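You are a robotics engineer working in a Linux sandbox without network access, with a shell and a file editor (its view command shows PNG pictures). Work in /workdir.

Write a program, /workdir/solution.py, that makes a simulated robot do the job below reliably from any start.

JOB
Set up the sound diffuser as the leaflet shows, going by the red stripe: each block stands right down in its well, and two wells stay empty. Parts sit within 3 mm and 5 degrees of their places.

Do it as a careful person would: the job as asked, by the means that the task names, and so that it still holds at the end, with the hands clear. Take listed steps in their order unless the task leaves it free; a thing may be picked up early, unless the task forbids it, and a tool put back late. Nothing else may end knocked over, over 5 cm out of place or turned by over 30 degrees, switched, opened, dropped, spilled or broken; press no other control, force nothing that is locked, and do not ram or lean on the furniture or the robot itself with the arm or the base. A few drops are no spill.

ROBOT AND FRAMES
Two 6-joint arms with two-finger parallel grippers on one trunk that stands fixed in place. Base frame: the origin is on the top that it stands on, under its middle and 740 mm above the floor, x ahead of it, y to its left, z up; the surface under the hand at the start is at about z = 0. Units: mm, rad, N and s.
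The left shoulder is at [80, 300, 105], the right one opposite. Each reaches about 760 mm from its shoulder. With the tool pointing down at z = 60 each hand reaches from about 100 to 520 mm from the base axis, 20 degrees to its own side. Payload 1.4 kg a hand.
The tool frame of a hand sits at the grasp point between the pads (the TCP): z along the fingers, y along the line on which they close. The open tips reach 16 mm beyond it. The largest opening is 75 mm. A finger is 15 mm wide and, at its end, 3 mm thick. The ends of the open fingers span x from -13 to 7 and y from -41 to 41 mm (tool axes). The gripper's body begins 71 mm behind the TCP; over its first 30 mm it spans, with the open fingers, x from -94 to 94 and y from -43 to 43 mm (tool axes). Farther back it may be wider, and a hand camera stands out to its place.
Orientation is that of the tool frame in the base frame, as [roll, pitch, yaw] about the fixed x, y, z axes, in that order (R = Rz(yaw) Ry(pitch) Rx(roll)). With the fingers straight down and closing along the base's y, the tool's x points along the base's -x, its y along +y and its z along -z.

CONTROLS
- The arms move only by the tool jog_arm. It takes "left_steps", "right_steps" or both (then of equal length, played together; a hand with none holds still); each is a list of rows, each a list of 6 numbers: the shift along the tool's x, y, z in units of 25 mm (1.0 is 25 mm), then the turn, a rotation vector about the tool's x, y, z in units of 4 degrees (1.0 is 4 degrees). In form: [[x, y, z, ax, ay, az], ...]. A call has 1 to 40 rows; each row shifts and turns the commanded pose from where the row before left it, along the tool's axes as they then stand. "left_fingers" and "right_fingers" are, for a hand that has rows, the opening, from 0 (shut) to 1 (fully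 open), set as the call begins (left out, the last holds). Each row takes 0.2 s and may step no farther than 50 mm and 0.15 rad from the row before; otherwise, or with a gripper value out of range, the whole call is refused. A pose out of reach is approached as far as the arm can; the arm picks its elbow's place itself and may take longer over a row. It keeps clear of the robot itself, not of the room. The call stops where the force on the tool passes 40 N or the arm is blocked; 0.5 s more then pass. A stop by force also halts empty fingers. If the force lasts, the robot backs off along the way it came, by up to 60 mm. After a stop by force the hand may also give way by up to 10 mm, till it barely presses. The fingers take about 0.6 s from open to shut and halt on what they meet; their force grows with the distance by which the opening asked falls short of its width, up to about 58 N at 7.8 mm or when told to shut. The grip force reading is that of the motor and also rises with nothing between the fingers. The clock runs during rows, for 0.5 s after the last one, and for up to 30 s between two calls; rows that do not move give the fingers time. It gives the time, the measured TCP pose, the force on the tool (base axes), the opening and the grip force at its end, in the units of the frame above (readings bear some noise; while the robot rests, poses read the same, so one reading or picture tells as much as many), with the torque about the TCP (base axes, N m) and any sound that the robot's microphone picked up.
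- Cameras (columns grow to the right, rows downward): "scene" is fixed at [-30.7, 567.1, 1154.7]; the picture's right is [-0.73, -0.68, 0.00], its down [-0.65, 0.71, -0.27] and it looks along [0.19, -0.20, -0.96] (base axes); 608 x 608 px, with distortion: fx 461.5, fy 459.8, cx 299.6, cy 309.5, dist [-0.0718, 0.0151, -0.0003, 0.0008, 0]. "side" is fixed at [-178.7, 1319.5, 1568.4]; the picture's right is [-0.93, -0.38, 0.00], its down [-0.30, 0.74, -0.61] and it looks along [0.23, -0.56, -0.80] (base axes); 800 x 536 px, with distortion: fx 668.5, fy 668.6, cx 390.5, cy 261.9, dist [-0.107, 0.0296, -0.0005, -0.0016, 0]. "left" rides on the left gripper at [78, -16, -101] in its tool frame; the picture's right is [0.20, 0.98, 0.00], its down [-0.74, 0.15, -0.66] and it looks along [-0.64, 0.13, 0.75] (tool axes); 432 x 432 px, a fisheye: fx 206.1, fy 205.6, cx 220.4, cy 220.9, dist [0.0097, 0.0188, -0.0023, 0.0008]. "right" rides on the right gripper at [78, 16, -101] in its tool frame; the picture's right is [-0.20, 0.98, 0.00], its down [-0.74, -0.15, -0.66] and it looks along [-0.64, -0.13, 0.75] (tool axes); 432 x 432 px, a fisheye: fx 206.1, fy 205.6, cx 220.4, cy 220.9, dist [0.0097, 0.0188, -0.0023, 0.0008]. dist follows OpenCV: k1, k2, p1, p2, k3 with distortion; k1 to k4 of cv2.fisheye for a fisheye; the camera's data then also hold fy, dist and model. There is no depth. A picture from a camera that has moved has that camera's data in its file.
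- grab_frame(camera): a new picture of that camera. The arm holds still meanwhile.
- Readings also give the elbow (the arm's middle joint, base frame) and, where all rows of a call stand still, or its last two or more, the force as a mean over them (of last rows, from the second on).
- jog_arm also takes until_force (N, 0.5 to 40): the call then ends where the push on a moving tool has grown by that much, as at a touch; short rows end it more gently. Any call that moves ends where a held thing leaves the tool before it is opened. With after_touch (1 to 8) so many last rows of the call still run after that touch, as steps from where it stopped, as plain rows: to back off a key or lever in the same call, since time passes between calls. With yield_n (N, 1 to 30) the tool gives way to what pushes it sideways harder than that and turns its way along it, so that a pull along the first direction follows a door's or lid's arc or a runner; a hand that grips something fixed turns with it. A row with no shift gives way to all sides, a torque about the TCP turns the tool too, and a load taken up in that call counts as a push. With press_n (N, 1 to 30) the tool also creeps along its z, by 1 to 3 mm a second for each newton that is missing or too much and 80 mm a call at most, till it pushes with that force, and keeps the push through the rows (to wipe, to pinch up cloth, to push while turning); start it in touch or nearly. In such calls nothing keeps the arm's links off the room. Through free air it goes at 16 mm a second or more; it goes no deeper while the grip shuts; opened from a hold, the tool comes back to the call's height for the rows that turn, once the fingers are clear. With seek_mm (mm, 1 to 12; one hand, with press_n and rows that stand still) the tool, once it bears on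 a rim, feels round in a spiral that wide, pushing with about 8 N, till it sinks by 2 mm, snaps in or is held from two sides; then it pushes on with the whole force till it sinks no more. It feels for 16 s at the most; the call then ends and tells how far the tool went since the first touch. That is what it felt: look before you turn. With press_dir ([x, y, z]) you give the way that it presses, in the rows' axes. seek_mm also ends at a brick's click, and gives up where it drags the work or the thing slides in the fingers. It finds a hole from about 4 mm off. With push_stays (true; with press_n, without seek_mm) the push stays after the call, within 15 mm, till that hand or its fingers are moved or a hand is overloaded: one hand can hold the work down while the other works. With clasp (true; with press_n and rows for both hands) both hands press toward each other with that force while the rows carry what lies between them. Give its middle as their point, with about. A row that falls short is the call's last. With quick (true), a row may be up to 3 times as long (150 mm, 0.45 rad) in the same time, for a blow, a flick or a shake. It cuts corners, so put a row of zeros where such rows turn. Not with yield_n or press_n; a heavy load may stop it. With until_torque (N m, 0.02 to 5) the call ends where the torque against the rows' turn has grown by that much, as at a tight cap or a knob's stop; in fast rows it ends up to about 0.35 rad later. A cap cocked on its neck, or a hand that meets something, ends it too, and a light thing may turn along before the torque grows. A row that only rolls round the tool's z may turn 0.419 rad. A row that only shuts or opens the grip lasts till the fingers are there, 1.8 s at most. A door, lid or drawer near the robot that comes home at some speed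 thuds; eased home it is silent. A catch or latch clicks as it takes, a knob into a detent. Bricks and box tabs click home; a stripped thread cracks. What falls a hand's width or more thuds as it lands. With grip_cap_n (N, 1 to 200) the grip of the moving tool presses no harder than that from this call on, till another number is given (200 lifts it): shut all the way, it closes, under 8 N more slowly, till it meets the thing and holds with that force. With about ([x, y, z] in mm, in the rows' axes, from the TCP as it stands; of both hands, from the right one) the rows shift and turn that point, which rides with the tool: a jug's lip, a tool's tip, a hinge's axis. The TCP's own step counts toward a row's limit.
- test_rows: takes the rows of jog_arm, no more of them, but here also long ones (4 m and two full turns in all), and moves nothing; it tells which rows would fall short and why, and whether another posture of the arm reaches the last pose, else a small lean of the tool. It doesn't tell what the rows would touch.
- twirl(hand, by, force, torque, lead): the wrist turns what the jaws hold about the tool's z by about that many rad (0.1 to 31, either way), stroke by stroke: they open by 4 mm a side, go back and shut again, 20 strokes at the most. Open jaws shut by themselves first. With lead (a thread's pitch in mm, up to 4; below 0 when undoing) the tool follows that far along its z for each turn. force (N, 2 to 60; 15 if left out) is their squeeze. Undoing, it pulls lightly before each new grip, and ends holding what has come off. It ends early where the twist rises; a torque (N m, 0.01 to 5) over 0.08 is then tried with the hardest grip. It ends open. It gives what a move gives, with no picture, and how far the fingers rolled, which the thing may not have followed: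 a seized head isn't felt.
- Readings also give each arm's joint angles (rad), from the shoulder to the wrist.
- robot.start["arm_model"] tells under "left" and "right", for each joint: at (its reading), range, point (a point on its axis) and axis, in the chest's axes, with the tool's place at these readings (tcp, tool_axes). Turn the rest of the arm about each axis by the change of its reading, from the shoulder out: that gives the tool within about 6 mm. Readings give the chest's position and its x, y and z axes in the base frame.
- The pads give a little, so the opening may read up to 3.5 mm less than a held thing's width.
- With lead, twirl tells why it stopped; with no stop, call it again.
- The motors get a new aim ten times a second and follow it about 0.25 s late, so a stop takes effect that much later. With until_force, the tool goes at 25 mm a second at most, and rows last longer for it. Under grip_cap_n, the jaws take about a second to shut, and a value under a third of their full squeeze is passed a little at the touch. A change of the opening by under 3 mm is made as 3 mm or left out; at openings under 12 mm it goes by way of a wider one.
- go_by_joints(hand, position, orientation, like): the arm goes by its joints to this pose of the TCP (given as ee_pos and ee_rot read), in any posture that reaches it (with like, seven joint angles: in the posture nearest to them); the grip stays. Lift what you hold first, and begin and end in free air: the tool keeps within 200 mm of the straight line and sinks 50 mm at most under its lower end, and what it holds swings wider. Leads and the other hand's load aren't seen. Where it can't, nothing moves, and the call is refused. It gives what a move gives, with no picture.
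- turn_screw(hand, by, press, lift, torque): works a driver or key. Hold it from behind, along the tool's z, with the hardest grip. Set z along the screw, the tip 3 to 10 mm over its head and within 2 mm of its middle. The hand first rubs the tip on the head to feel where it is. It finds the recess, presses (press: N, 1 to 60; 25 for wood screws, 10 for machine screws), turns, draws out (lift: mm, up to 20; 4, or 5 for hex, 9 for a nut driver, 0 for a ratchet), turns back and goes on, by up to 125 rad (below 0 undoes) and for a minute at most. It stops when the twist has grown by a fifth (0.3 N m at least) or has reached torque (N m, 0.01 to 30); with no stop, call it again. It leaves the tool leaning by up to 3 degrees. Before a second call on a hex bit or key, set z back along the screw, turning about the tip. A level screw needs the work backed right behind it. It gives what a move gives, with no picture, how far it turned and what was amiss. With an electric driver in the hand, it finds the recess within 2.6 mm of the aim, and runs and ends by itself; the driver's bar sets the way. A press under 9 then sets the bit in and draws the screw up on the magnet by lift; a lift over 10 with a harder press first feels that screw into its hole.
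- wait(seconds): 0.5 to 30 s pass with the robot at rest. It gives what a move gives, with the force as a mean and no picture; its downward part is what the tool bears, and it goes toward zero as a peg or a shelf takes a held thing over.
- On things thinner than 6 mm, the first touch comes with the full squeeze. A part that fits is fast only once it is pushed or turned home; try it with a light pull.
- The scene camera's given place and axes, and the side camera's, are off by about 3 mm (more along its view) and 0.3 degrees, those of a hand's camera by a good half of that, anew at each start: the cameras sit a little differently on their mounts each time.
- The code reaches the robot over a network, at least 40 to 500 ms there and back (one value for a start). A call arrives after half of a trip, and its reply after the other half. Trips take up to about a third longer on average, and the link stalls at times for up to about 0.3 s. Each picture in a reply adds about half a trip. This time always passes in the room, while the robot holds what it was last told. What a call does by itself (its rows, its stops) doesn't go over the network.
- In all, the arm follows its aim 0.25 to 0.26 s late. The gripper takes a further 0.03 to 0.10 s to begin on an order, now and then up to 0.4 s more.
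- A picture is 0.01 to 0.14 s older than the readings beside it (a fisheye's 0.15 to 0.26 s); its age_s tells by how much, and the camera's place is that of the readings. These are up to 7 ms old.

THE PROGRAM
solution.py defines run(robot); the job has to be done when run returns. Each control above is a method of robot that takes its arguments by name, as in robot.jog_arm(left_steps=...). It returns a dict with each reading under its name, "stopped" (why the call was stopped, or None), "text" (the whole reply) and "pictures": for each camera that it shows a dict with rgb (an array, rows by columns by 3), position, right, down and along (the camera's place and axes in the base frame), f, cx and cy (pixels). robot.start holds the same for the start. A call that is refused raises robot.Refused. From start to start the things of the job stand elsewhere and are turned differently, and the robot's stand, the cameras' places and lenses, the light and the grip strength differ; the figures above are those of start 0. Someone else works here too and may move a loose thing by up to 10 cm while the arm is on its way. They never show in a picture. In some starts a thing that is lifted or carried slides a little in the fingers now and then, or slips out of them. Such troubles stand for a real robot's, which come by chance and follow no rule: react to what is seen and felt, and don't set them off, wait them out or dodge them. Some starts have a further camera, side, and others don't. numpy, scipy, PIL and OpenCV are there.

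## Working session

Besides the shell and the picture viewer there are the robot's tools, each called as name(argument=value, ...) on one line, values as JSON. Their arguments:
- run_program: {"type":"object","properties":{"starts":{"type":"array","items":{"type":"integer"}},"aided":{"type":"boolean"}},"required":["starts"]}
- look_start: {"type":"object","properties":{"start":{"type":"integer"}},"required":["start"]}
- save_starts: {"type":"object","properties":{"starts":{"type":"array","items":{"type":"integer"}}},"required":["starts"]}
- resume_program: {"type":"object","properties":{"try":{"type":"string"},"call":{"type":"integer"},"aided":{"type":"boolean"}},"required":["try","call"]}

Start 0 reads:
time_s: 0.0
left_ee_pos: [398.0, 295.1, 121.1]
left_ee_rot: [-3.133, -0.003, -3.141]
left_ft_force: [-0.6, 0.9, 0.3]
left_ft_torque: [0.03, -0.02, 0.0]
left_width: 75.0
left_finger_force: 0.0
left_joint angles: [0.009, 0.435, 0.0, 1.311, 1.4, 1.562, 0.009]
left_elbow: [191.1, 299.1, 344.9]
right_ee_pos: [397.0, -295.8, 124.4]
right_ee_rot: [3.136, -0.015, 3.141]
right_ft_force: [-0.6, 0.0, 0.1]
right_ft_torque: [-0.01, 0.0, -0.01]
right_width: 75.0
right_finger_force: 0.1
right_joint angles: [0.009, 0.445, 0.0, 1.285, 1.428, 1.566, 0.009]
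right_elbow: [194.0, -298.9, 342.9]
chest position: [0.1, 0.0, 105.0]
chest axes: [[1.0, 0.0, 0.0], [0.0, 1.0, 0.0], [0.0, 0.0, 1.0]]
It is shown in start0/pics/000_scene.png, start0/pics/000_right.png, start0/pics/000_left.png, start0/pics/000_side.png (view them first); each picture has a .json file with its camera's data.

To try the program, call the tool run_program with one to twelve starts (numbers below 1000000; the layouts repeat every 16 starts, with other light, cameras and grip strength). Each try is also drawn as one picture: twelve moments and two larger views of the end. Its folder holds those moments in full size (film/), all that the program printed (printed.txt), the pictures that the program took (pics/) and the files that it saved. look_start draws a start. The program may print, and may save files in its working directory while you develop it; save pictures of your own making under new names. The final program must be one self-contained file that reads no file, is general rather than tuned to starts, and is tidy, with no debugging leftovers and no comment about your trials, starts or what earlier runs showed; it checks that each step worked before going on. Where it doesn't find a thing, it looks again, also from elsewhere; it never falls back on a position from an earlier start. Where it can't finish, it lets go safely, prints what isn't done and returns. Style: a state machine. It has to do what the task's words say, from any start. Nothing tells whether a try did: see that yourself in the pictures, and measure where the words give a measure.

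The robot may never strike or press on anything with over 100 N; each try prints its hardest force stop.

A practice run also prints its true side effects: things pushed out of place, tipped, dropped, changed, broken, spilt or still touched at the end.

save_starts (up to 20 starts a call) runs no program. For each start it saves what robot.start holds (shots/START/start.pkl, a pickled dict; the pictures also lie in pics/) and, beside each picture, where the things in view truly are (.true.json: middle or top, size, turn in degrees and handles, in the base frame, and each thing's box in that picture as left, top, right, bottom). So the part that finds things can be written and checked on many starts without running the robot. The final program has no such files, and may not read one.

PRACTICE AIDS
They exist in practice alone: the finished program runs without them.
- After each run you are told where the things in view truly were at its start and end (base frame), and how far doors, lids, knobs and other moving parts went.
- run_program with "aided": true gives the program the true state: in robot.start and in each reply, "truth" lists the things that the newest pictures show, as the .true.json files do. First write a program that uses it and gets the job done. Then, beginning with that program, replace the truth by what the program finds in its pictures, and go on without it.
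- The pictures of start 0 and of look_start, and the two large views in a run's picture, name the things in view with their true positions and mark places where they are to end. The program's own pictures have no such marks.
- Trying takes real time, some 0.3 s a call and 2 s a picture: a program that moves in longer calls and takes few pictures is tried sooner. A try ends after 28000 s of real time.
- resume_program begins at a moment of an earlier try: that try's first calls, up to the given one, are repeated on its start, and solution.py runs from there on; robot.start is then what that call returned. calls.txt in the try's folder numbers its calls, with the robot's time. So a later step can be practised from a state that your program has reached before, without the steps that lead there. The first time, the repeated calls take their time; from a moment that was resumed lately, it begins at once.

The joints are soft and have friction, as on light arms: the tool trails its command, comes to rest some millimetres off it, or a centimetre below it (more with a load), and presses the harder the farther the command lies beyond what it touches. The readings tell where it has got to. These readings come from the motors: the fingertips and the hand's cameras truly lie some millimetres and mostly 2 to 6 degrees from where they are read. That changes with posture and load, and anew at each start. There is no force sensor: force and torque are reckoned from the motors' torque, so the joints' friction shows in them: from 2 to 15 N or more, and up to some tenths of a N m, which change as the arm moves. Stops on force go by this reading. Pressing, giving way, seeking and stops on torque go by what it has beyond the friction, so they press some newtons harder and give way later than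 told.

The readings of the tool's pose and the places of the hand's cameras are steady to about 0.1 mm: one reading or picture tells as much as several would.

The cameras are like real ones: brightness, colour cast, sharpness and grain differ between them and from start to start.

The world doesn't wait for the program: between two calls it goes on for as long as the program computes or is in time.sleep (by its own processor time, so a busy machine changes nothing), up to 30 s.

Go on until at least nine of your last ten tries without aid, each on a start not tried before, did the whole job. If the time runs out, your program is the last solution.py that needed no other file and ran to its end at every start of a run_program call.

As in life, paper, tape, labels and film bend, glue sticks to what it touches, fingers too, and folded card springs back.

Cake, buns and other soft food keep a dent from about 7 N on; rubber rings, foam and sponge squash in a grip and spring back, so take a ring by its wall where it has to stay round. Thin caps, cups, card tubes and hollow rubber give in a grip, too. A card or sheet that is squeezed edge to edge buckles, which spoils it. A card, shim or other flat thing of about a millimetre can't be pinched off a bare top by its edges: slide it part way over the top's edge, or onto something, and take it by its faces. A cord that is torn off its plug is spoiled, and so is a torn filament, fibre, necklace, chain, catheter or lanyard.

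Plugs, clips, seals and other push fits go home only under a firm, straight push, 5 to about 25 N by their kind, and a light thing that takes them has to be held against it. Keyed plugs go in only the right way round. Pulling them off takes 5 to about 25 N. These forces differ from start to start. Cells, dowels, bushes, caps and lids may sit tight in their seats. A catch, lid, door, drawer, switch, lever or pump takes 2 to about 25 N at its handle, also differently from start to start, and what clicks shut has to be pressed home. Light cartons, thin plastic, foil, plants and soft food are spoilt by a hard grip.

```bash
cd /workdir; ls -laR . | head -50; cat start0/pics/*.json; nproc; python3 -c "import cv2, scipy, numpy; print(cv2.__version__, scipy.__version__, numpy.__version__)"
```

```text
.:
total 16
drwxr-xr-x  4 agent agent 4096 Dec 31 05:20 .
drwxr-xr-x 22 root  root  4096 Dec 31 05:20 ..
drwxr-xr-x  2 agent agent 4096 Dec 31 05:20 pics
drwxr-xr-x  3 agent agent 4096 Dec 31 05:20 start0

./pics:
total 8
drwxr-xr-x 2 agent agent 4096 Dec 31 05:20 .
drwxr-xr-x 4 agent agent 4096 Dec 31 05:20 ..

./start0:
total 12
drwxr-xr-x 3 agent agent 4096 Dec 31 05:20 .
drwxr-xr-x 4 agent agent 4096 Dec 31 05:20 ..
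drwxr-xr-x 2 agent agent 4096 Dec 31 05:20 pics

./start0/pics:
total 1732
drwxr-xr-x 2 agent agent   4096 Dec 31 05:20 .
drwxr-xr-x 3 agent agent   4096 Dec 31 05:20 ..
-rw-r--r-- 1 agent agent    268 Jan  1  1970 000_left.json
-rw-r--r-- 1 agent agent 254464 Jan  1  1970 000_left.png
-rw-r--r-- 1 agent agent    272 Jan  1  1970 000_right.json
-rw-r--r-- 1 agent agent 235359 Jan  1  1970 000_right.png
-rw-r--r-- 1 agent agent    273 Jan  1  1970 000_scene.json
-rw-r--r-- 1 agent agent 572299 Jan  1  1970 000_scene.png
-rw-r--r-- 1 agent agent    278 Jan  1  1970 000_side.json
-rw-r--r-- 1 agent agent 678936 Jan  1  1970 000_side.png
{"position": [320.6, 279.9, 222.4], "right": [-0.2032, 0.979, -0.0095], "down": [0.7404, 0.16, 0.653], "along": [0.6407, 0.1256, -0.7574], "f": 206.1, "cx": 220.4, "cy": 220.9, "fy": 205.6, "dist": [0.0097, 0.0188, -0.0023, 0.0008], "model": "fisheye", "age_s": 0.242}{"position": [321.0, -280.7, 226.1], "right": [0.2025, 0.9793, 0.0014], "down": [0.7489, -0.1559, 0.6442], "along": [0.631, -0.1294, -0.7649], "f": 206.1, "cx": 220.4, "cy": 220.9, "fy": 205.6, "dist": [0.0097, 0.0188, -0.0023, 0.0008], "model": "fisheye", "age_s": 0.177}{"position": [-30.7, 567.1, 1154.7], "right": [-0.7332, -0.68, 0.0], "down": [-0.6542, 0.7054, -0.2729], "along": [0.1856, -0.2001, -0.962], "f": 461.5, "cx": 299.6, "cy": 309.5, "fy": 459.8, "dist": [-0.0718, 0.0151, -0.0003, 0.0008, 0], "model": "radial", "age_s": 0.035}{"position": [-178.7, 1319.5, 1568.4], "right": [-0.9265, -0.3762, 0.0], "down": [-0.2994, 0.7375, -0.6054], "along": [0.2277, -0.5609, -0.7959], "f": 668.5, "cx": 390.5, "cy": 261.9, "fy": 668.6, "dist": [-0.107, 0.0296, -0.0005, -0.0016, 0], "model": "radial", "age_s": 0.029}2
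4.12.0 1.16.1 2.3.5
```

View /workdir/start0/pics/000_scene.png

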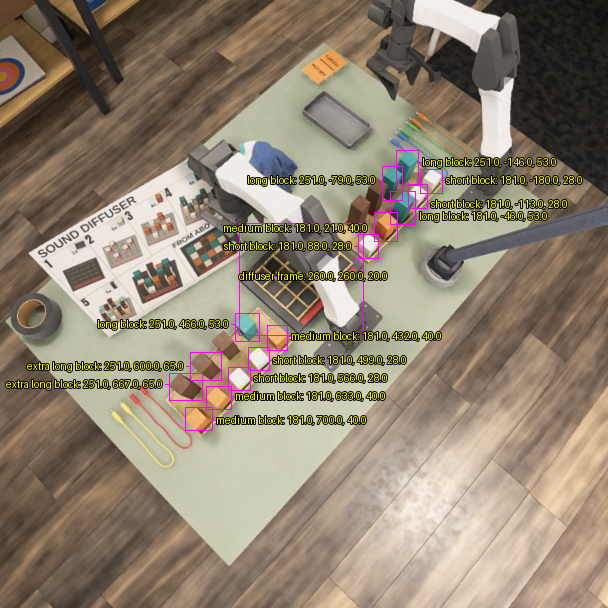

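View /workdir/start0/pics/000_right.png

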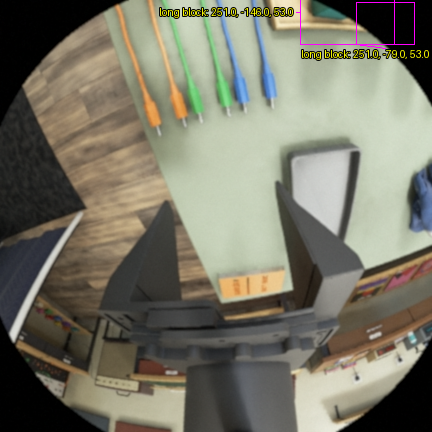

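View /workdir/start0/pics/000_left.png

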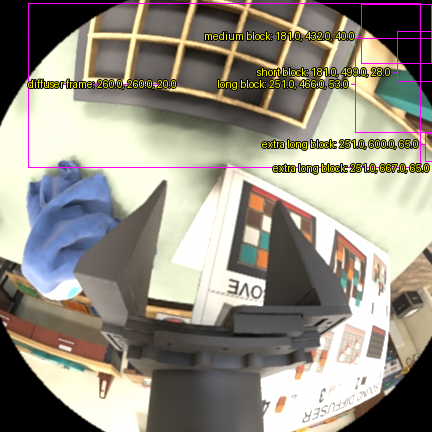

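View /workdir/start0/pics/000_side.png

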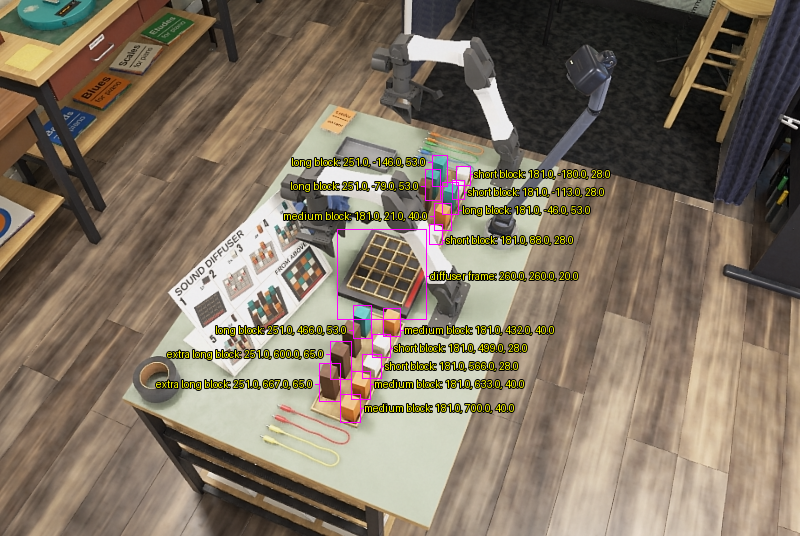

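save_starts(starts=[0,1,2,3,4,5,6,7,8,9,10,11,12,13,14,15])

```text
shots/0: start.pkl, pics/000_scene.true.json, pics/000_right.true.json, pics/000_left.true.json, pics/000_side.true.json
shots/1: start.pkl, pics/000_scene.true.json, pics/000_right.true.json, pics/000_left.true.json, pics/000_side.true.json
shots/2: start.pkl, pics/000_scene.true.json, pics/000_right.true.json, pics/000_left.true.json, pics/000_side.true.json
shots/3: start.pkl, pics/000_scene.true.json, pics/000_right.true.json, pics/000_left.true.json, pics/000_side.true.json
shots/4: start.pkl, pics/000_scene.true.json, pics/000_right.true.json, pics/000_left.true.json, pics/000_side.true.json
shots/5: start.pkl, pics/000_scene.true.json, pics/000_right.true.json, pics/000_left.true.json, pics/000_side.true.json
shots/6: start.pkl, pics/000_scene.true.json, pics/000_right.true.json, pics/000_left.true.json, pics/000_side.true.json
shots/7: start.pkl, pics/000_scene.true.json, pics/000_right.true.json, pics/000_left.true.json, pics/000_side.true.json
shots/8: start.pkl, pics/000_scene.true.json, pics/000_right.true.json, pics/000_left.true.json, pics/000_side.true.json
shots/9: start.pkl, pics/000_scene.true.json, pics/000_right.true.json, pics/000_left.true.json, pics/000_side.true.json
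shots/10: start.pkl, pics/000_scene.true.json, pics/000_right.true.json, pics/000_left.true.json, pics/000_side.true.json
shots/11: start.pkl, pics/000_scene.true.json, pics/000_right.true.json, pics/000_left.true.json, pics/000_side.true.json
shots/12: start.pkl, pics/000_scene.true.json, pics/000_right.true.json, pics/000_left.true.json, pics/000_side.true.json
shots/13: start.pkl, pics/000_scene.true.json, pics/000_right.true.json, pics/000_left.true.json, pics/000_side.true.json
shots/14: start.pkl, pics/000_scene.true.json, pics/000_right.true.json, pics/000_left.true.json, pics/000_side.true.json
shots/15: start.pkl, pics/000_scene.true.json, pics/000_right.true.json, pics/000_left.true.json, pics/000_side.true.json
```

```bash
cd /workdir; ls -R shots/0; cat shots/0/pics/000_scene.true.json; echo; cat shots/0/pics/000_side.true.json; python3 -c "
import pickle
d=pickle.load(open('shots/0/start.pkl','rb'))
for k,v in d.items():
    if k=='pictures':
        for c,p in v.items(): print(c,{a:(b if a!='rgb' else b.shape) for a,b in p.items()})
    else: print(k,v)
"
```

```text
shots/0:
pics
start.pkl

shots/0/pics:
000_left.json
000_left.png
000_left.true.json
000_right.json
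000_right.png
000_right.true.json
000_scene.json
000_scene.png
000_scene.true.json
000_side.json
000_side.png
000_side.true.json
{"time_s": 0.0, "things": [{"name": "diffuser frame", "centre": [260.0, 260.0, 20.0], "size": [250.0, 210.0, 39.0], "yaw": -90.0, "tilt": 0, "foot_top_z": [0.0, 39.0], "box": [239, 223, 363, 335]}, {"name": "short block", "centre": [181.0, 499.0, 28.0], "size": [36.0, 36.0, 45.0], "yaw": -95.0, "tilt": 0, "foot_top_z": [5.0, 50.0], "box": [248, 347, 269, 370]}, {"name": "short block", "centre": [181.0, 88.0, 28.0], "size": [36.0, 36.0, 45.0], "yaw": -88.0, "tilt": 0, "foot_top_z": [5.0, 50.0], "box": [358, 234, 378, 258]}, {"name": "short block", "centre": [181.0, 566.0, 28.0], "size": [36.0, 36.0, 45.0], "yaw": -92.0, "tilt": 0, "foot_top_z": [5.0, 50.0], "box": [228, 367, 250, 390]}, {"name": "short block", "centre": [181.0, -180.0, 28.0], "size": [36.0, 36.0, 45.0], "yaw": -85.0, "tilt": 0, "foot_top_z": [5.0, 50.0], "box": [420, 169, 442, 193]}, {"name": "short block", "centre": [181.0, -113.0, 28.0], "size": [36.0, 36.0, 45.0], "yaw": -89.0, "tilt": 0, "foot_top_z": [5.0, 50.0], "box": [408, 184, 427, 208]}, {"name": "medium block", "centre": [181.0, 432.0, 40.0], "size": [36.0, 36.0, 70.0], "yaw": -93.0, "tilt": 0, "foot_top_z": [5.0, 75.0], "box": [267, 325, 287, 350]}, {"name": "medium block", "centre": [181.0, 633.0, 40.0], "size": [36.0, 36.0, 70.0], "yaw": -86.0, "tilt": 0, "foot_top_z": [5.0, 75.0], "box": [206, 386, 231, 409]}, {"name": "medium block", "centre": [181.0, 700.0, 40.0], "size": [36.0, 36.0, 70.0], "yaw": -90.0, "tilt": 0, "foot_top_z": [5.0, 75.0], "box": [185, 407, 212, 430]}, {"name": "medium block", "centre": [181.0, 21.0, 40.0], "size": [36.0, 36.0, 70.0], "yaw": -94.0, "tilt": 0, "foot_top_z": [5.0, 75.0], "box":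 [374, 212, 397, 241]}, {"name": "long block", "centre": [181.0, -46.0, 53.0], "size": [36.0, 36.0, 95.0], "yaw": -87.0, "tilt": 0, "foot_top_z": [5.0, 100.0], "box": [390, 191, 415, 224]}, {"name": "long block", "centre": [251.0, 466.0, 53.0], "size": [36.0, 36.0, 95.0], "yaw": -91.0, "tilt": 0, "foot_top_z": [5.0, 100.0], "box": [235, 313, 259, 341]}, {"name": "long block", "centre": [251.0, -146.0, 53.0], "size": [36.0, 36.0, 95.0], "yaw": -95.0, "tilt": 0, "foot_top_z": [5.0, 100.0], "box": [396, 150, 418, 185]}, {"name": "long block", "centre": [251.0, -79.0, 53.0], "size": [36.0, 36.0, 95.0], "yaw": -88.0, "tilt": 0, "foot_top_z": [5.0, 100.0], "box": [382, 166, 402, 200]}, {"name": "extra long block", "centre": [251.0, 600.0, 65.0], "size": [36.0, 36.0, 120.0], "yaw": -92.0, "tilt": 0, "foot_top_z": [5.0, 125.0], "box": [190, 352, 221, 380]}, {"name": "extra long block", "centre": [251.0, 667.0, 65.0], "size": [36.0, 36.0, 120.0], "yaw": -85.0, "tilt": 0, "foot_top_z": [5.0, 125.0], "box": [169, 373, 202, 400]}]}
{"time_s": 0.0, "things": [{"name": "diffuser frame", "centre": [260.0, 260.0, 20.0], "size": [250.0, 210.0, 39.0], "yaw": -90.0, "tilt": 0, "foot_top_z": [0.0, 39.0], "box": [337, 229, 426, 319]}, {"name": "short block", "centre": [181.0, 499.0, 28.0], "size": [36.0, 36.0, 45.0], "yaw": -95.0, "tilt": 0, "foot_top_z": [5.0, 50.0], "box": [372, 334, 390, 357]}, {"name": "short block", "centre": [181.0, 88.0, 28.0], "size": [36.0, 36.0, 45.0], "yaw": -88.0, "tilt": 0, "foot_top_z": [5.0, 50.0], "box": [429, 224, 442, 244]}, {"name": "short block", "centre": [181.0, 566.0, 28.0], "size": [36.0, 36.0, 45.0], "yaw": -92.0, "tilt": 0, "foot_top_z": [5.0, 50.0], "box": [362, 354, 381, 378]}, {"name": "short block", "centre": [181.0, -180.0, 28.0], "size": [36.0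, 36.0, 45.0], "yaw": -85.0, "tilt": 0, "foot_top_z": [5.0, 50.0], "box": [456, 166, 470, 185]}, {"name": "short block", "centre": [181.0, -113.0, 28.0], "size": [36.0, 36.0, 45.0], "yaw": -89.0, "tilt": 0, "foot_top_z": [5.0, 50.0], "box": [452, 180, 464, 199]}, {"name": "medium block", "centre": [181.0, 432.0, 40.0], "size": [36.0, 36.0, 70.0], "yaw": -93.0, "tilt": 0, "foot_top_z": [5.0, 75.0], "box": [383, 308, 400, 336]}, {"name": "medium block", "centre": [181.0, 633.0, 40.0], "size": [36.0, 36.0, 70.0], "yaw": -86.0, "tilt": 0, "foot_top_z": [5.0, 75.0], "box": [351, 371, 370, 399]}, {"name": "medium block", "centre": [181.0, 700.0, 40.0], "size": [36.0, 36.0, 70.0], "yaw": -90.0, "tilt": 0, "foot_top_z": [5.0, 75.0], "box": [340, 394, 360, 422]}, {"name": "medium block", "centre": [181.0, 21.0, 40.0], "size": [36.0, 36.0, 70.0], "yaw": -94.0, "tilt": 0, "foot_top_z": [5.0, 75.0], "box": [434, 203, 451, 230]}, {"name": "long block", "centre": [181.0, -46.0, 53.0], "size": [36.0, 36.0, 95.0], "yaw": -87.0, "tilt": 0, "foot_top_z": [5.0, 100.0], "box": [442, 182, 458, 214]}, {"name": "long block", "centre": [251.0, 466.0, 53.0], "size": [36.0, 36.0, 95.0], "yaw": -91.0, "tilt": 0, "foot_top_z": [5.0, 100.0], "box": [353, 305, 371, 338]}, {"name": "long block", "centre": [251.0, -146.0, 53.0], "size": [36.0, 36.0, 95.0], "yaw": -95.0, "tilt": 0, "foot_top_z": [5.0, 100.0], "box": [432, 155, 447, 186]}, {"name": "long block", "centre": [251.0, -79.0, 53.0], "size": [36.0, 36.0, 95.0], "yaw": -88.0, "tilt": 0, "foot_top_z": [5.0, 100.0], "box": [425, 169, 440, 200]}, {"name": "extra long block", "centre": [251.0, 600.0, 65.0], "size": [36.0, 36.0, 120.0], "yaw": -92.0, "tilt": 0, "foot_top_z": [5.0, 125.0], "box": [330, 341, 351, 379]}, {"name": "extra long block", "centre":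 [251.0, 667.0, 65.0], "size": [36.0, 36.0, 120.0], "yaw": -85.0, "tilt": 0, "foot_top_z": [5.0, 125.0], "box": [319, 363, 340, 401]}]}stopped None
text time_s: 0.0
left_ee_pos: [398.0, 295.1, 121.1]
left_ee_rot: [-3.133, -0.003, -3.141]
left_ft_force: [-0.6, 0.9, 0.3]
left_ft_torque: [0.03, -0.02, 0.0]
left_width: 75.0
left_finger_force: 0.0
left_joint angles: [0.009, 0.435, 0.0, 1.311, 1.4, 1.562, 0.009]
left_elbow: [191.1, 299.1, 344.9]
right_ee_pos: [397.0, -295.8, 124.4]
right_ee_rot: [3.136, -0.015, 3.141]
right_ft_force: [-0.6, 0.0, 0.1]
right_ft_torque: [-0.01, 0.0, -0.01]
right_width: 75.0
right_finger_force: 0.1
right_joint angles: [0.009, 0.445, 0.0, 1.285, 1.428, 1.566, 0.009]
right_elbow: [194.0, -298.9, 342.9]
chest position: [0.1, 0.0, 105.0]
chest axes: [[1.0, 0.0, 0.0], [0.0, 1.0, 0.0], [0.0, 0.0, 1.0]]
time_s 0.0
left_ee_pos [398.0, 295.1, 121.1]
left_ee_rot [-3.133, -0.003, -3.141]
left_ft_force [-0.6, 0.9, 0.3]
left_ft_torque [0.03, -0.02, 0.0]
left_width 75.0
left_finger_force 0.0
left_joint angles [0.009, 0.435, 0.0, 1.311, 1.4, 1.562, 0.009]
left_elbow [191.1, 299.1, 344.9]
right_ee_pos [397.0, -295.8, 124.4]
right_ee_rot [3.136, -0.015, 3.141]
right_ft_force [-0.6, 0.0, 0.1]
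right_ft_torque [-0.01, 0.0, -0.01]
right_width 75.0
right_finger_force 0.1
right_joint angles [0.009, 0.445, 0.0, 1.285, 1.428, 1.566, 0.009]
right_elbow [194.0, -298.9, 342.9]
chest position [0.1, 0.0, 105.0]
chest axes [[1.0, 0.0, 0.0], [0.0, 1.0, 0.0], [0.0, 0.0, 1.0]]
scene {'position': array([ -30.7,  567.1, 1154.7]), 'right': array([-0.7332, -0.68  ,  0.    ]), 'down': array([-0.6542,  0.7054, -0.2729]), 'along': array([ 0.1856, -0.2001, -0.962 ]), 'f': 461.5, 'cx': 299.6, 'cy': 309.5, 'fy': 459.8, 'dist': array([-0.0718,  0.0151, -0.0003,  0.0008,  0.    ]), 'model': 'radial', 'age_s': 0.035, 'rgb': (608, 608, 3)}
right {'position': array([ 321. , -280.7,  226.1]), 'right': array([0.2025, 0.9793, 0.0014]), 'down': array([ 0.7489, -0.1559,  0.6442]), 'along': array([ 0.631 , -0.1294, -0.7649]), 'f': 206.1, 'cx': 220.4, 'cy': 220.9, 'fy': 205.6, 'dist': array([ 0.0097,  0.0188, -0.0023,  0.0008]), 'model': 'fisheye', 'age_s': 0.177, 'rgb': (432, 432, 3)}
left {'position': array([320.6, 279.9, 222.4]), 'right': array([-0.2032,  0.979 , -0.0095]), 'down': array([0.7404, 0.16  , 0.653 ]), 'along': array([ 0.6407,  0.1256, -0.7574]), 'f': 206.1, 'cx': 220.4, 'cy': 220.9, 'fy': 205.6, 'dist': array([ 0.0097,  0.0188, -0.0023,  0.0008]), 'model': 'fisheye', 'age_s': 0.242, 'rgb': (432, 432, 3)}
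side {'position': array([-178.7, 1319.5, 1568.4]), 'right': array([-0.9265, -0.3762,  0.    ]), 'down': array([-0.2994,  0.7375, -0.6054]), 'along': array([ 0.2277, -0.5609, -0.7959]), 'f': 668.5, 'cx': 390.5, 'cy': 261.9, 'fy': 668.6, 'dist': array([-0.107 ,  0.0296, -0.0005, -0.0016,  0.    ]), 'model': 'radial', 'age_s': 0.029, 'rgb': (536, 800, 3)}
arm_model {'left': {'at': [0.00908, 0.43371, 0.00017, 1.31074, 1.39993, 1.56155, 0.00855], 'range': [[-2.58309, 3.01942], [-1.53589, 2.05949], [0.0, 0.0], [0.03491, 3.05433], [-1.53589, 1.53589], [0.03491, 3.10669], [-2.05949, 2.05949]], 'point': [[60.0, 300.0, -40.9], [80.0, 299.8, 0.0], [80.0, 299.8, 0.0], [191.0, 298.8, 239.6], [442.6, 296.5, 256.3], [481.9, 296.2, 182.2], [442.3, 296.2, 147.0]], 'axis': [[0.0, 0.0, -1.0], [0.009, 1.0, 0.0], [0.0, 0.0, 0.0], [0.009, 1.0, 0.0], [0.009, 1.0, 0.0], [1.0, -0.009, -0.0029], [0.003, 0.0092, 1.0]], 'slides': [False, False, False, False, False, False, False], 'tcp': [397.9, 295.0, 16.2], 'tool_axes': [[-1.0, 0.0004, 0.003], [0.0004, 1.0, -0.0092], [-0.003, -0.0092, -1.0]]}, 'right': {'at': [0.00803, 0.44471, 0.0, 1.28509, 1.42803, 1.56486, 0.00803], 'range': [[-2.58309, 3.01942], [-1.53589, 2.05949], [0.0, 0.0], [0.03491, 3.05433], [-1.53589, 1.53589], [0.03491, 3.10669], [-2.05949, 2.05949]], 'point': [[60.0, -300.0, -40.9], [80.0, -299.8, 0.0], [80.0, -299.8, 0.0], [193.6, -298.9, 238.4], [445.0, -296.9, 258.8], [483.3, -296.6, 184.2], [443.2, -296.7, 149.5]], 'axis': [[0.0, 0.0, 1.0], [-0.0081, 1.0, 0.0], [0.0, 0.0, 0.0], [-0.0081, 1.0, 0.0], [-0.0081, 1.0, 0.0], [-0.9998, -0.0081, 0.0161], [-0.0162, 0.0059, -0.9999]], 'slides': [False, False, False, False, False, False, False], 'tcp': [397.1, -295.9, 19.3], 'tool_axes': [[-0.9999, 0.0, 0.0162], [0.0001, 1.0, 0.0059], [-0.0162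, 0.0059, -0.9999]]}}
```

look_start(start=1)

```text
time_s: 0.0
left_ee_pos: [396.1, 296.0, 134.9]
left_ee_rot: [-3.136, -0.01, -3.138]
left_ft_force: [-0.2, 0.2, -0.1]
left_ft_torque: [0.03, 0.01, 0.0]
left_width: 74.9
left_finger_force: 0.0
left_joint angles: [0.007, 0.44, 0.0, 1.25, 1.463, 1.566, 0.01]
left_elbow: [191.9, 299.0, 343.9]
right_ee_pos: [397.5, -295.8, 124.4]
right_ee_rot: [3.136, -0.016, 3.138]
right_ft_force: [0.1, 0.5, -0.1]
right_ft_torque: [0.0, 0.01, -0.01]
right_width: 74.9
right_finger_force: 0.0
right_joint angles: [0.009, 0.445, 0.0, 1.283, 1.428, 1.566, 0.012]
right_elbow: [194.2, -299.2, 342.9]
chest position: [0.0, 0.2, 105.0]
chest axes: [[1.0, 0.0, 0.0], [0.0, 1.0, 0.0], [0.0, 0.0, 1.0]]
pictures: runs/002_start1/pics/000_scene.png, runs/002_start1/pics/000_right.png, runs/002_start1/pics/000_left.png, runs/002_start1/pics/000_side.png
```

```bash
cd /workdir; mkdir -p v; python3 -c "
import cv2,numpy as np
for k in range(4):
    ims=[cv2.imread(f'shots/{i}/pics/000_scene.png') for i in range(4*k,4*k+4)]
    print([i.shape for i in ims])
    ims=[cv2.resize(i,(760,760),interpolation=cv2.INTER_CUBIC) for i in ims]
    cv2.imwrite(f'v/sc{k}.png',np.vstack([np.hstack(ims[:2]),np.hstack(ims[2:])]))
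import json,pickle
for i in range(16):
    d=pickle.load(open(f'shots/{i}/start.pkl','rb'))
    print(i,d['left_ee_pos'],d['right_ee_pos'],d['chest position'])
    for c,p in d['pictures'].items(): print('   ',c,p['position'],p['along'],p['f'],p['rgb'].shape,p['dist'])
    T={}
    for c in d['pictures']:
        for t in json.load(open(f'shots/{i}/pics/000_{c}.true.json'))['things']:
            T[(t['name'],tuple(t['centre']))]=t
    for k,t in sorted(T.items(),key=lambda a:(a[0][1][1])): print('      ',t['name'],t['centre'],t['size'],t['yaw'])
" > v/starts.txt; head -60 v/starts.txt; grep -E "frame|scene" v/starts.txt
```

```text
[(608, 608, 3), (608, 608, 3), (608, 608, 3), (608, 608, 3)]
[(608, 608, 3), (608, 608, 3), (608, 608, 3), (608, 608, 3)]
[(608, 608, 3), (608, 608, 3), (608, 608, 3), (608, 608, 3)]
[(608, 608, 3), (608, 608, 3), (608, 608, 3), (608, 608, 3)]
0 [398.0, 295.1, 121.1] [397.0, -295.8, 124.4] [0.1, 0.0, 105.0]
    scene [ -30.7  567.1 1154.7] [ 0.1856 -0.2001 -0.962 ] 461.5 (608, 608, 3) [-0.0718  0.0151 -0.0003  0.0008  0.    ]
    right [ 321.  -280.7  226.1] [ 0.631  -0.1294 -0.7649] 206.1 (432, 432, 3) [ 0.0097  0.0188 -0.0023  0.0008]
    left [320.6 279.9 222.4] [ 0.6407  0.1256 -0.7574] 206.1 (432, 432, 3) [ 0.0097  0.0188 -0.0023  0.0008]
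    side [-178.7 1319.5 1568.4] [ 0.2277 -0.5609 -0.7959] 668.5 (536, 800, 3) [-0.107   0.0296 -0.0005 -0.0016  0.    ]
       short block [181.0, -180.0, 28.0] [36.0, 36.0, 45.0] -85.0
       long block [251.0, -146.0, 53.0] [36.0, 36.0, 95.0] -95.0
       short block [181.0, -113.0, 28.0] [36.0, 36.0, 45.0] -89.0
       long block [251.0, -79.0, 53.0] [36.0, 36.0, 95.0] -88.0
       long block [181.0, -46.0, 53.0] [36.0, 36.0, 95.0] -87.0
       medium block [181.0, 21.0, 40.0] [36.0, 36.0, 70.0] -94.0
       short block [181.0, 88.0, 28.0] [36.0, 36.0, 45.0] -88.0
       diffuser frame [260.0, 260.0, 20.0] [250.0, 210.0, 39.0] -90.0
       medium block [181.0, 432.0, 40.0] [36.0, 36.0, 70.0] -93.0
       long block [251.0, 466.0, 53.0] [36.0, 36.0, 95.0] -91.0
       short block [181.0, 499.0, 28.0] [36.0, 36.0, 45.0] -95.0
       short block [181.0, 566.0, 28.0] [36.0, 36.0, 45.0] -92.0
       extra long block [251.0, 600.0, 65.0] [36.0, 36.0, 120.0] -92.0
       medium block [181.0, 633.0, 40.0] [36.0, 36.0, 70.0] -86.0
       extra long block [251.0, 667.0, 65.0] [36.0, 36.0, 120.0] -85.0
       medium block [181.0, 700.0, 40.0] [36.0, 36.0, 70.0] -90.0
1 [396.1, 296.0, 134.9] [397.5, -295.8, 124.4] [0.0, 0.2, 105.0]
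    scene [-253.4  311.7 1497.9] [ 0.2936 -0.0253 -0.9556] 621.1 (608, 608, 3) [-0.0718  0.0151 -0.0003  0.0008  0.    ]
    right [ 321.1 -280.4  226.2] [ 0.6315 -0.1305 -0.7643] 206.1 (432, 432, 3) [ 0.0097  0.0188 -0.0023  0.0008]
    left [319.5 280.  236.3] [ 0.6349  0.1318 -0.7614] 206.1 (432, 432, 3) [ 0.0097  0.0188 -0.0023  0.0008]
    side [-264.  1018.2 1224.7] [ 0.3448 -0.4968 -0.7964] 629.2 (536, 800, 3) [-0.107   0.0296 -0.0005 -0.0016  0.    ]
       short block [181.0, -180.0, 28.0] [36.0, 36.0, 45.0] -85.0
       long block [251.0, -146.0, 53.0] [36.0, 36.0, 95.0] -95.0
       short block [181.0, -113.0, 28.0] [36.0, 36.0, 45.0] -89.0
       long block [251.0, -79.0, 53.0] [36.0, 36.0, 95.0] -88.0
       long block [181.0, -46.0, 53.0] [36.0, 36.0, 95.0] -87.0
       medium block [181.0, 21.0, 40.0] [36.0, 36.0, 70.0] -94.0
       short block [181.0, 88.0, 28.0] [36.0, 36.0, 45.0] -88.0
       diffuser frame [260.0, 260.0, 20.0] [250.0, 210.0, 39.0] -90.0
       medium block [181.0, 432.0, 40.0] [36.0, 36.0, 70.0] -93.0
       long block [251.0, 466.0, 53.0] [36.0, 36.0, 95.0] -91.0
       short block [181.0, 499.0, 28.0] [36.0, 36.0, 45.0] -95.0
       short block [181.0, 566.0, 28.0] [36.0, 36.0, 45.0] -92.0
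       extra long block [251.0, 600.0, 65.0] [36.0, 36.0, 120.0] -92.0
       medium block [181.0, 633.0, 40.0] [36.0, 36.0, 70.0] -86.0
       extra long block [251.0, 667.0, 65.0] [36.0, 36.0, 120.0] -85.0
       medium block [181.0, 700.0, 40.0] [36.0, 36.0, 70.0] -90.0
2 [386.6, 220.7, 127.9] [396.7, -295.4, 124.2] [-0.1, -0.1, 104.9]
    scene [ 261.6   92.7 1225.6] [-0.0754  0.1348 -0.988 ] 417.0 (608, 608, 3) [-0.0718  0.0151 -0.0003  0.0008  0.    ]
    right [ 320.5 -280.4  225.8] [ 0.6288 -0.1281 -0.767 ] 206.1 (432, 432, 3) [ 0.0097  0.0188 -0.0023  0.0008]
    left [309.8 205.3 229.2] [ 0.6351  0.1271 -0.7619] 206.1 (432, 432, 3) [ 0.0097  0.0188 -0.0023  0.0008]
    side [-392.7 1255.  1546.2] [ 0.339  -0.5162 -0.7865] 668.5 (536, 800, 3) [-0.107   0.0296 -0.0005 -0.0016  0.    ]
       short block [176.0, -178.0, 28.0] [36.0, 36.0, 45.0] -85.0
       long block [246.0, -144.0, 53.0] [36.0, 36.0, 95.0] -95.0
       short block [175.0, -111.0, 28.0] [36.0, 36.0, 45.0] -89.0
       long block [245.0, -77.0, 53.0] [36.0, 36.0, 95.0] -88.0
       long block [175.0, -44.0, 53.0] [36.0, 36.0, 95.0] -87.0
       medium block [175.0, 23.0, 40.0] [36.0, 36.0, 70.0] -94.0
       short block [174.0, 90.0, 28.0] [36.0, 36.0, 45.0] -88.0
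       diffuser frame [260.0, 263.0, 20.0] [250.0, 210.0, 39.0] -90.0
       medium block [156.0, 439.0, 40.0] [36.0, 36.0, 70.0] -97.0
    scene [ -30.7  567.1 1154.7] [ 0.1856 -0.2001 -0.962 ] 461.5 (608, 608, 3) [-0.0718  0.0151 -0.0003  0.0008  0.    ]
       diffuser frame [260.0, 260.0, 20.0] [250.0, 210.0, 39.0] -90.0
    scene [-253.4  311.7 1497.9] [ 0.2936 -0.0253 -0.9556] 621.1 (608, 608, 3) [-0.0718  0.0151 -0.0003  0.0008  0.    ]
       diffuser frame [260.0, 260.0, 20.0] [250.0, 210.0, 39.0] -90.0
    scene [ 261.6   92.7 1225.6] [-0.0754  0.1348 -0.988 ] 417.0 (608, 608, 3) [-0.0718  0.0151 -0.0003  0.0008  0.    ]
       diffuser frame [260.0, 263.0, 20.0] [250.0, 210.0, 39.0] -90.0
    scene [-196.3  182.  1144.7] [ 0.4253  0.1104 -0.8983] 422.7 (608, 608, 3) [-0.0718  0.0151 -0.0003  0.0008  0.    ]
       diffuser frame [260.0, 260.0, 20.0] [250.0, 210.0, 39.0] -90.0
    scene [ -51.2  109.6 1173.9] [ 0.1962  0.1233 -0.9728] 422.4 (608, 608, 3) [-0.0718  0.0151 -0.0003  0.0008  0.    ]
       diffuser frame [260.0, 260.0, 20.0] [250.0, 210.0, 39.0] -90.0
    scene [-169.1  172.1 1152. ] [ 0.3626  0.1045 -0.9261] 423.9 (608, 608, 3) [-0.0718  0.0151 -0.0003  0.0008  0.    ]
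       diffuser frame [260.0, 260.0, 20.0] [250.0, 210.0, 39.0] -90.0
    scene [ -61.4  545.4 1117.4] [ 0.2033 -0.2168 -0.9548] 451.8 (608, 608, 3) [-0.0718  0.0151 -0.0003  0.0008  0.    ]
       diffuser frame [260.0, 260.0, 20.0] [250.0, 210.0, 39.0] -90.0
    scene [ -32.8  232.7 1172.4] [ 0.2021  0.0248 -0.9791] 441.7 (608, 608, 3) [-0.0718  0.0151 -0.0003  0.0008  0.    ]
       diffuser frame [260.0, 260.0, 20.0] [250.0, 210.0, 39.0] -90.0
    scene [ 413.7  228.8 1527.8] [-0.1941  0.025  -0.9807] 624.6 (608, 608, 3) [-0.0718  0.0151 -0.0003  0.0008  0.    ]
       diffuser frame [256.0, 261.0, 20.0] [250.0, 210.0, 39.0] -89.0
    scene [ 323.4  223.3 1189.5] [-0.1543  0.0311 -0.9875] 467.0 (608, 608, 3) [-0.0718  0.0151 -0.0003  0.0008  0.    ]
       diffuser frame [260.0, 260.0, 20.0] [250.0, 210.0, 39.0] -90.0
    scene [ 428.5  222.9 1524.3] [-0.197   0.0269 -0.98  ] 615.8 (608, 608, 3) [-0.0718  0.0151 -0.0003  0.0008  0.    ]
       diffuser frame [260.0, 260.0, 20.0] [250.0, 210.0, 39.0] -90.0
    scene [   4.8  576.6 1136.9] [ 0.1606 -0.2317 -0.9594] 452.3 (608, 608, 3) [-0.0718  0.0151 -0.0003  0.0008  0.    ]
       diffuser frame [260.0, 260.0, 20.0] [250.0, 210.0, 39.0] -90.0
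    scene [  -4.2  -10.6 1539.4] [ 0.123   0.1759 -0.9767] 631.1 (608, 608, 3) [-0.0718  0.0151 -0.0003  0.0008  0.    ]
       diffuser frame [260.0, 260.0, 20.0] [250.0, 210.0, 39.0] -90.0
    scene [ -66.7  399.2 1167.2] [ 0.1791 -0.1167 -0.9769] 466.4 (608, 608, 3) [-0.0718  0.0151 -0.0003  0.0008  0.    ]
       diffuser frame [260.0, 260.0, 20.0] [250.0, 210.0, 39.0] -90.0
    scene [ -28.3   27.1 1166.1] [ 0.159   0.1645 -0.9735] 448.5 (608, 608, 3) [-0.0718  0.0151 -0.0003  0.0008  0.    ]
       diffuser frame [260.0, 260.0, 20.0] [250.0, 210.0, 39.0] -90.0
    scene [-142.8 -214.  1431.7] [ 0.1789  0.3167 -0.9315] 644.7 (608, 608, 3) [-0.0718  0.0151 -0.0003  0.0008  0.    ]
       diffuser frame [260.0, 260.0, 20.0] [250.0, 210.0, 39.0] -90.0
```

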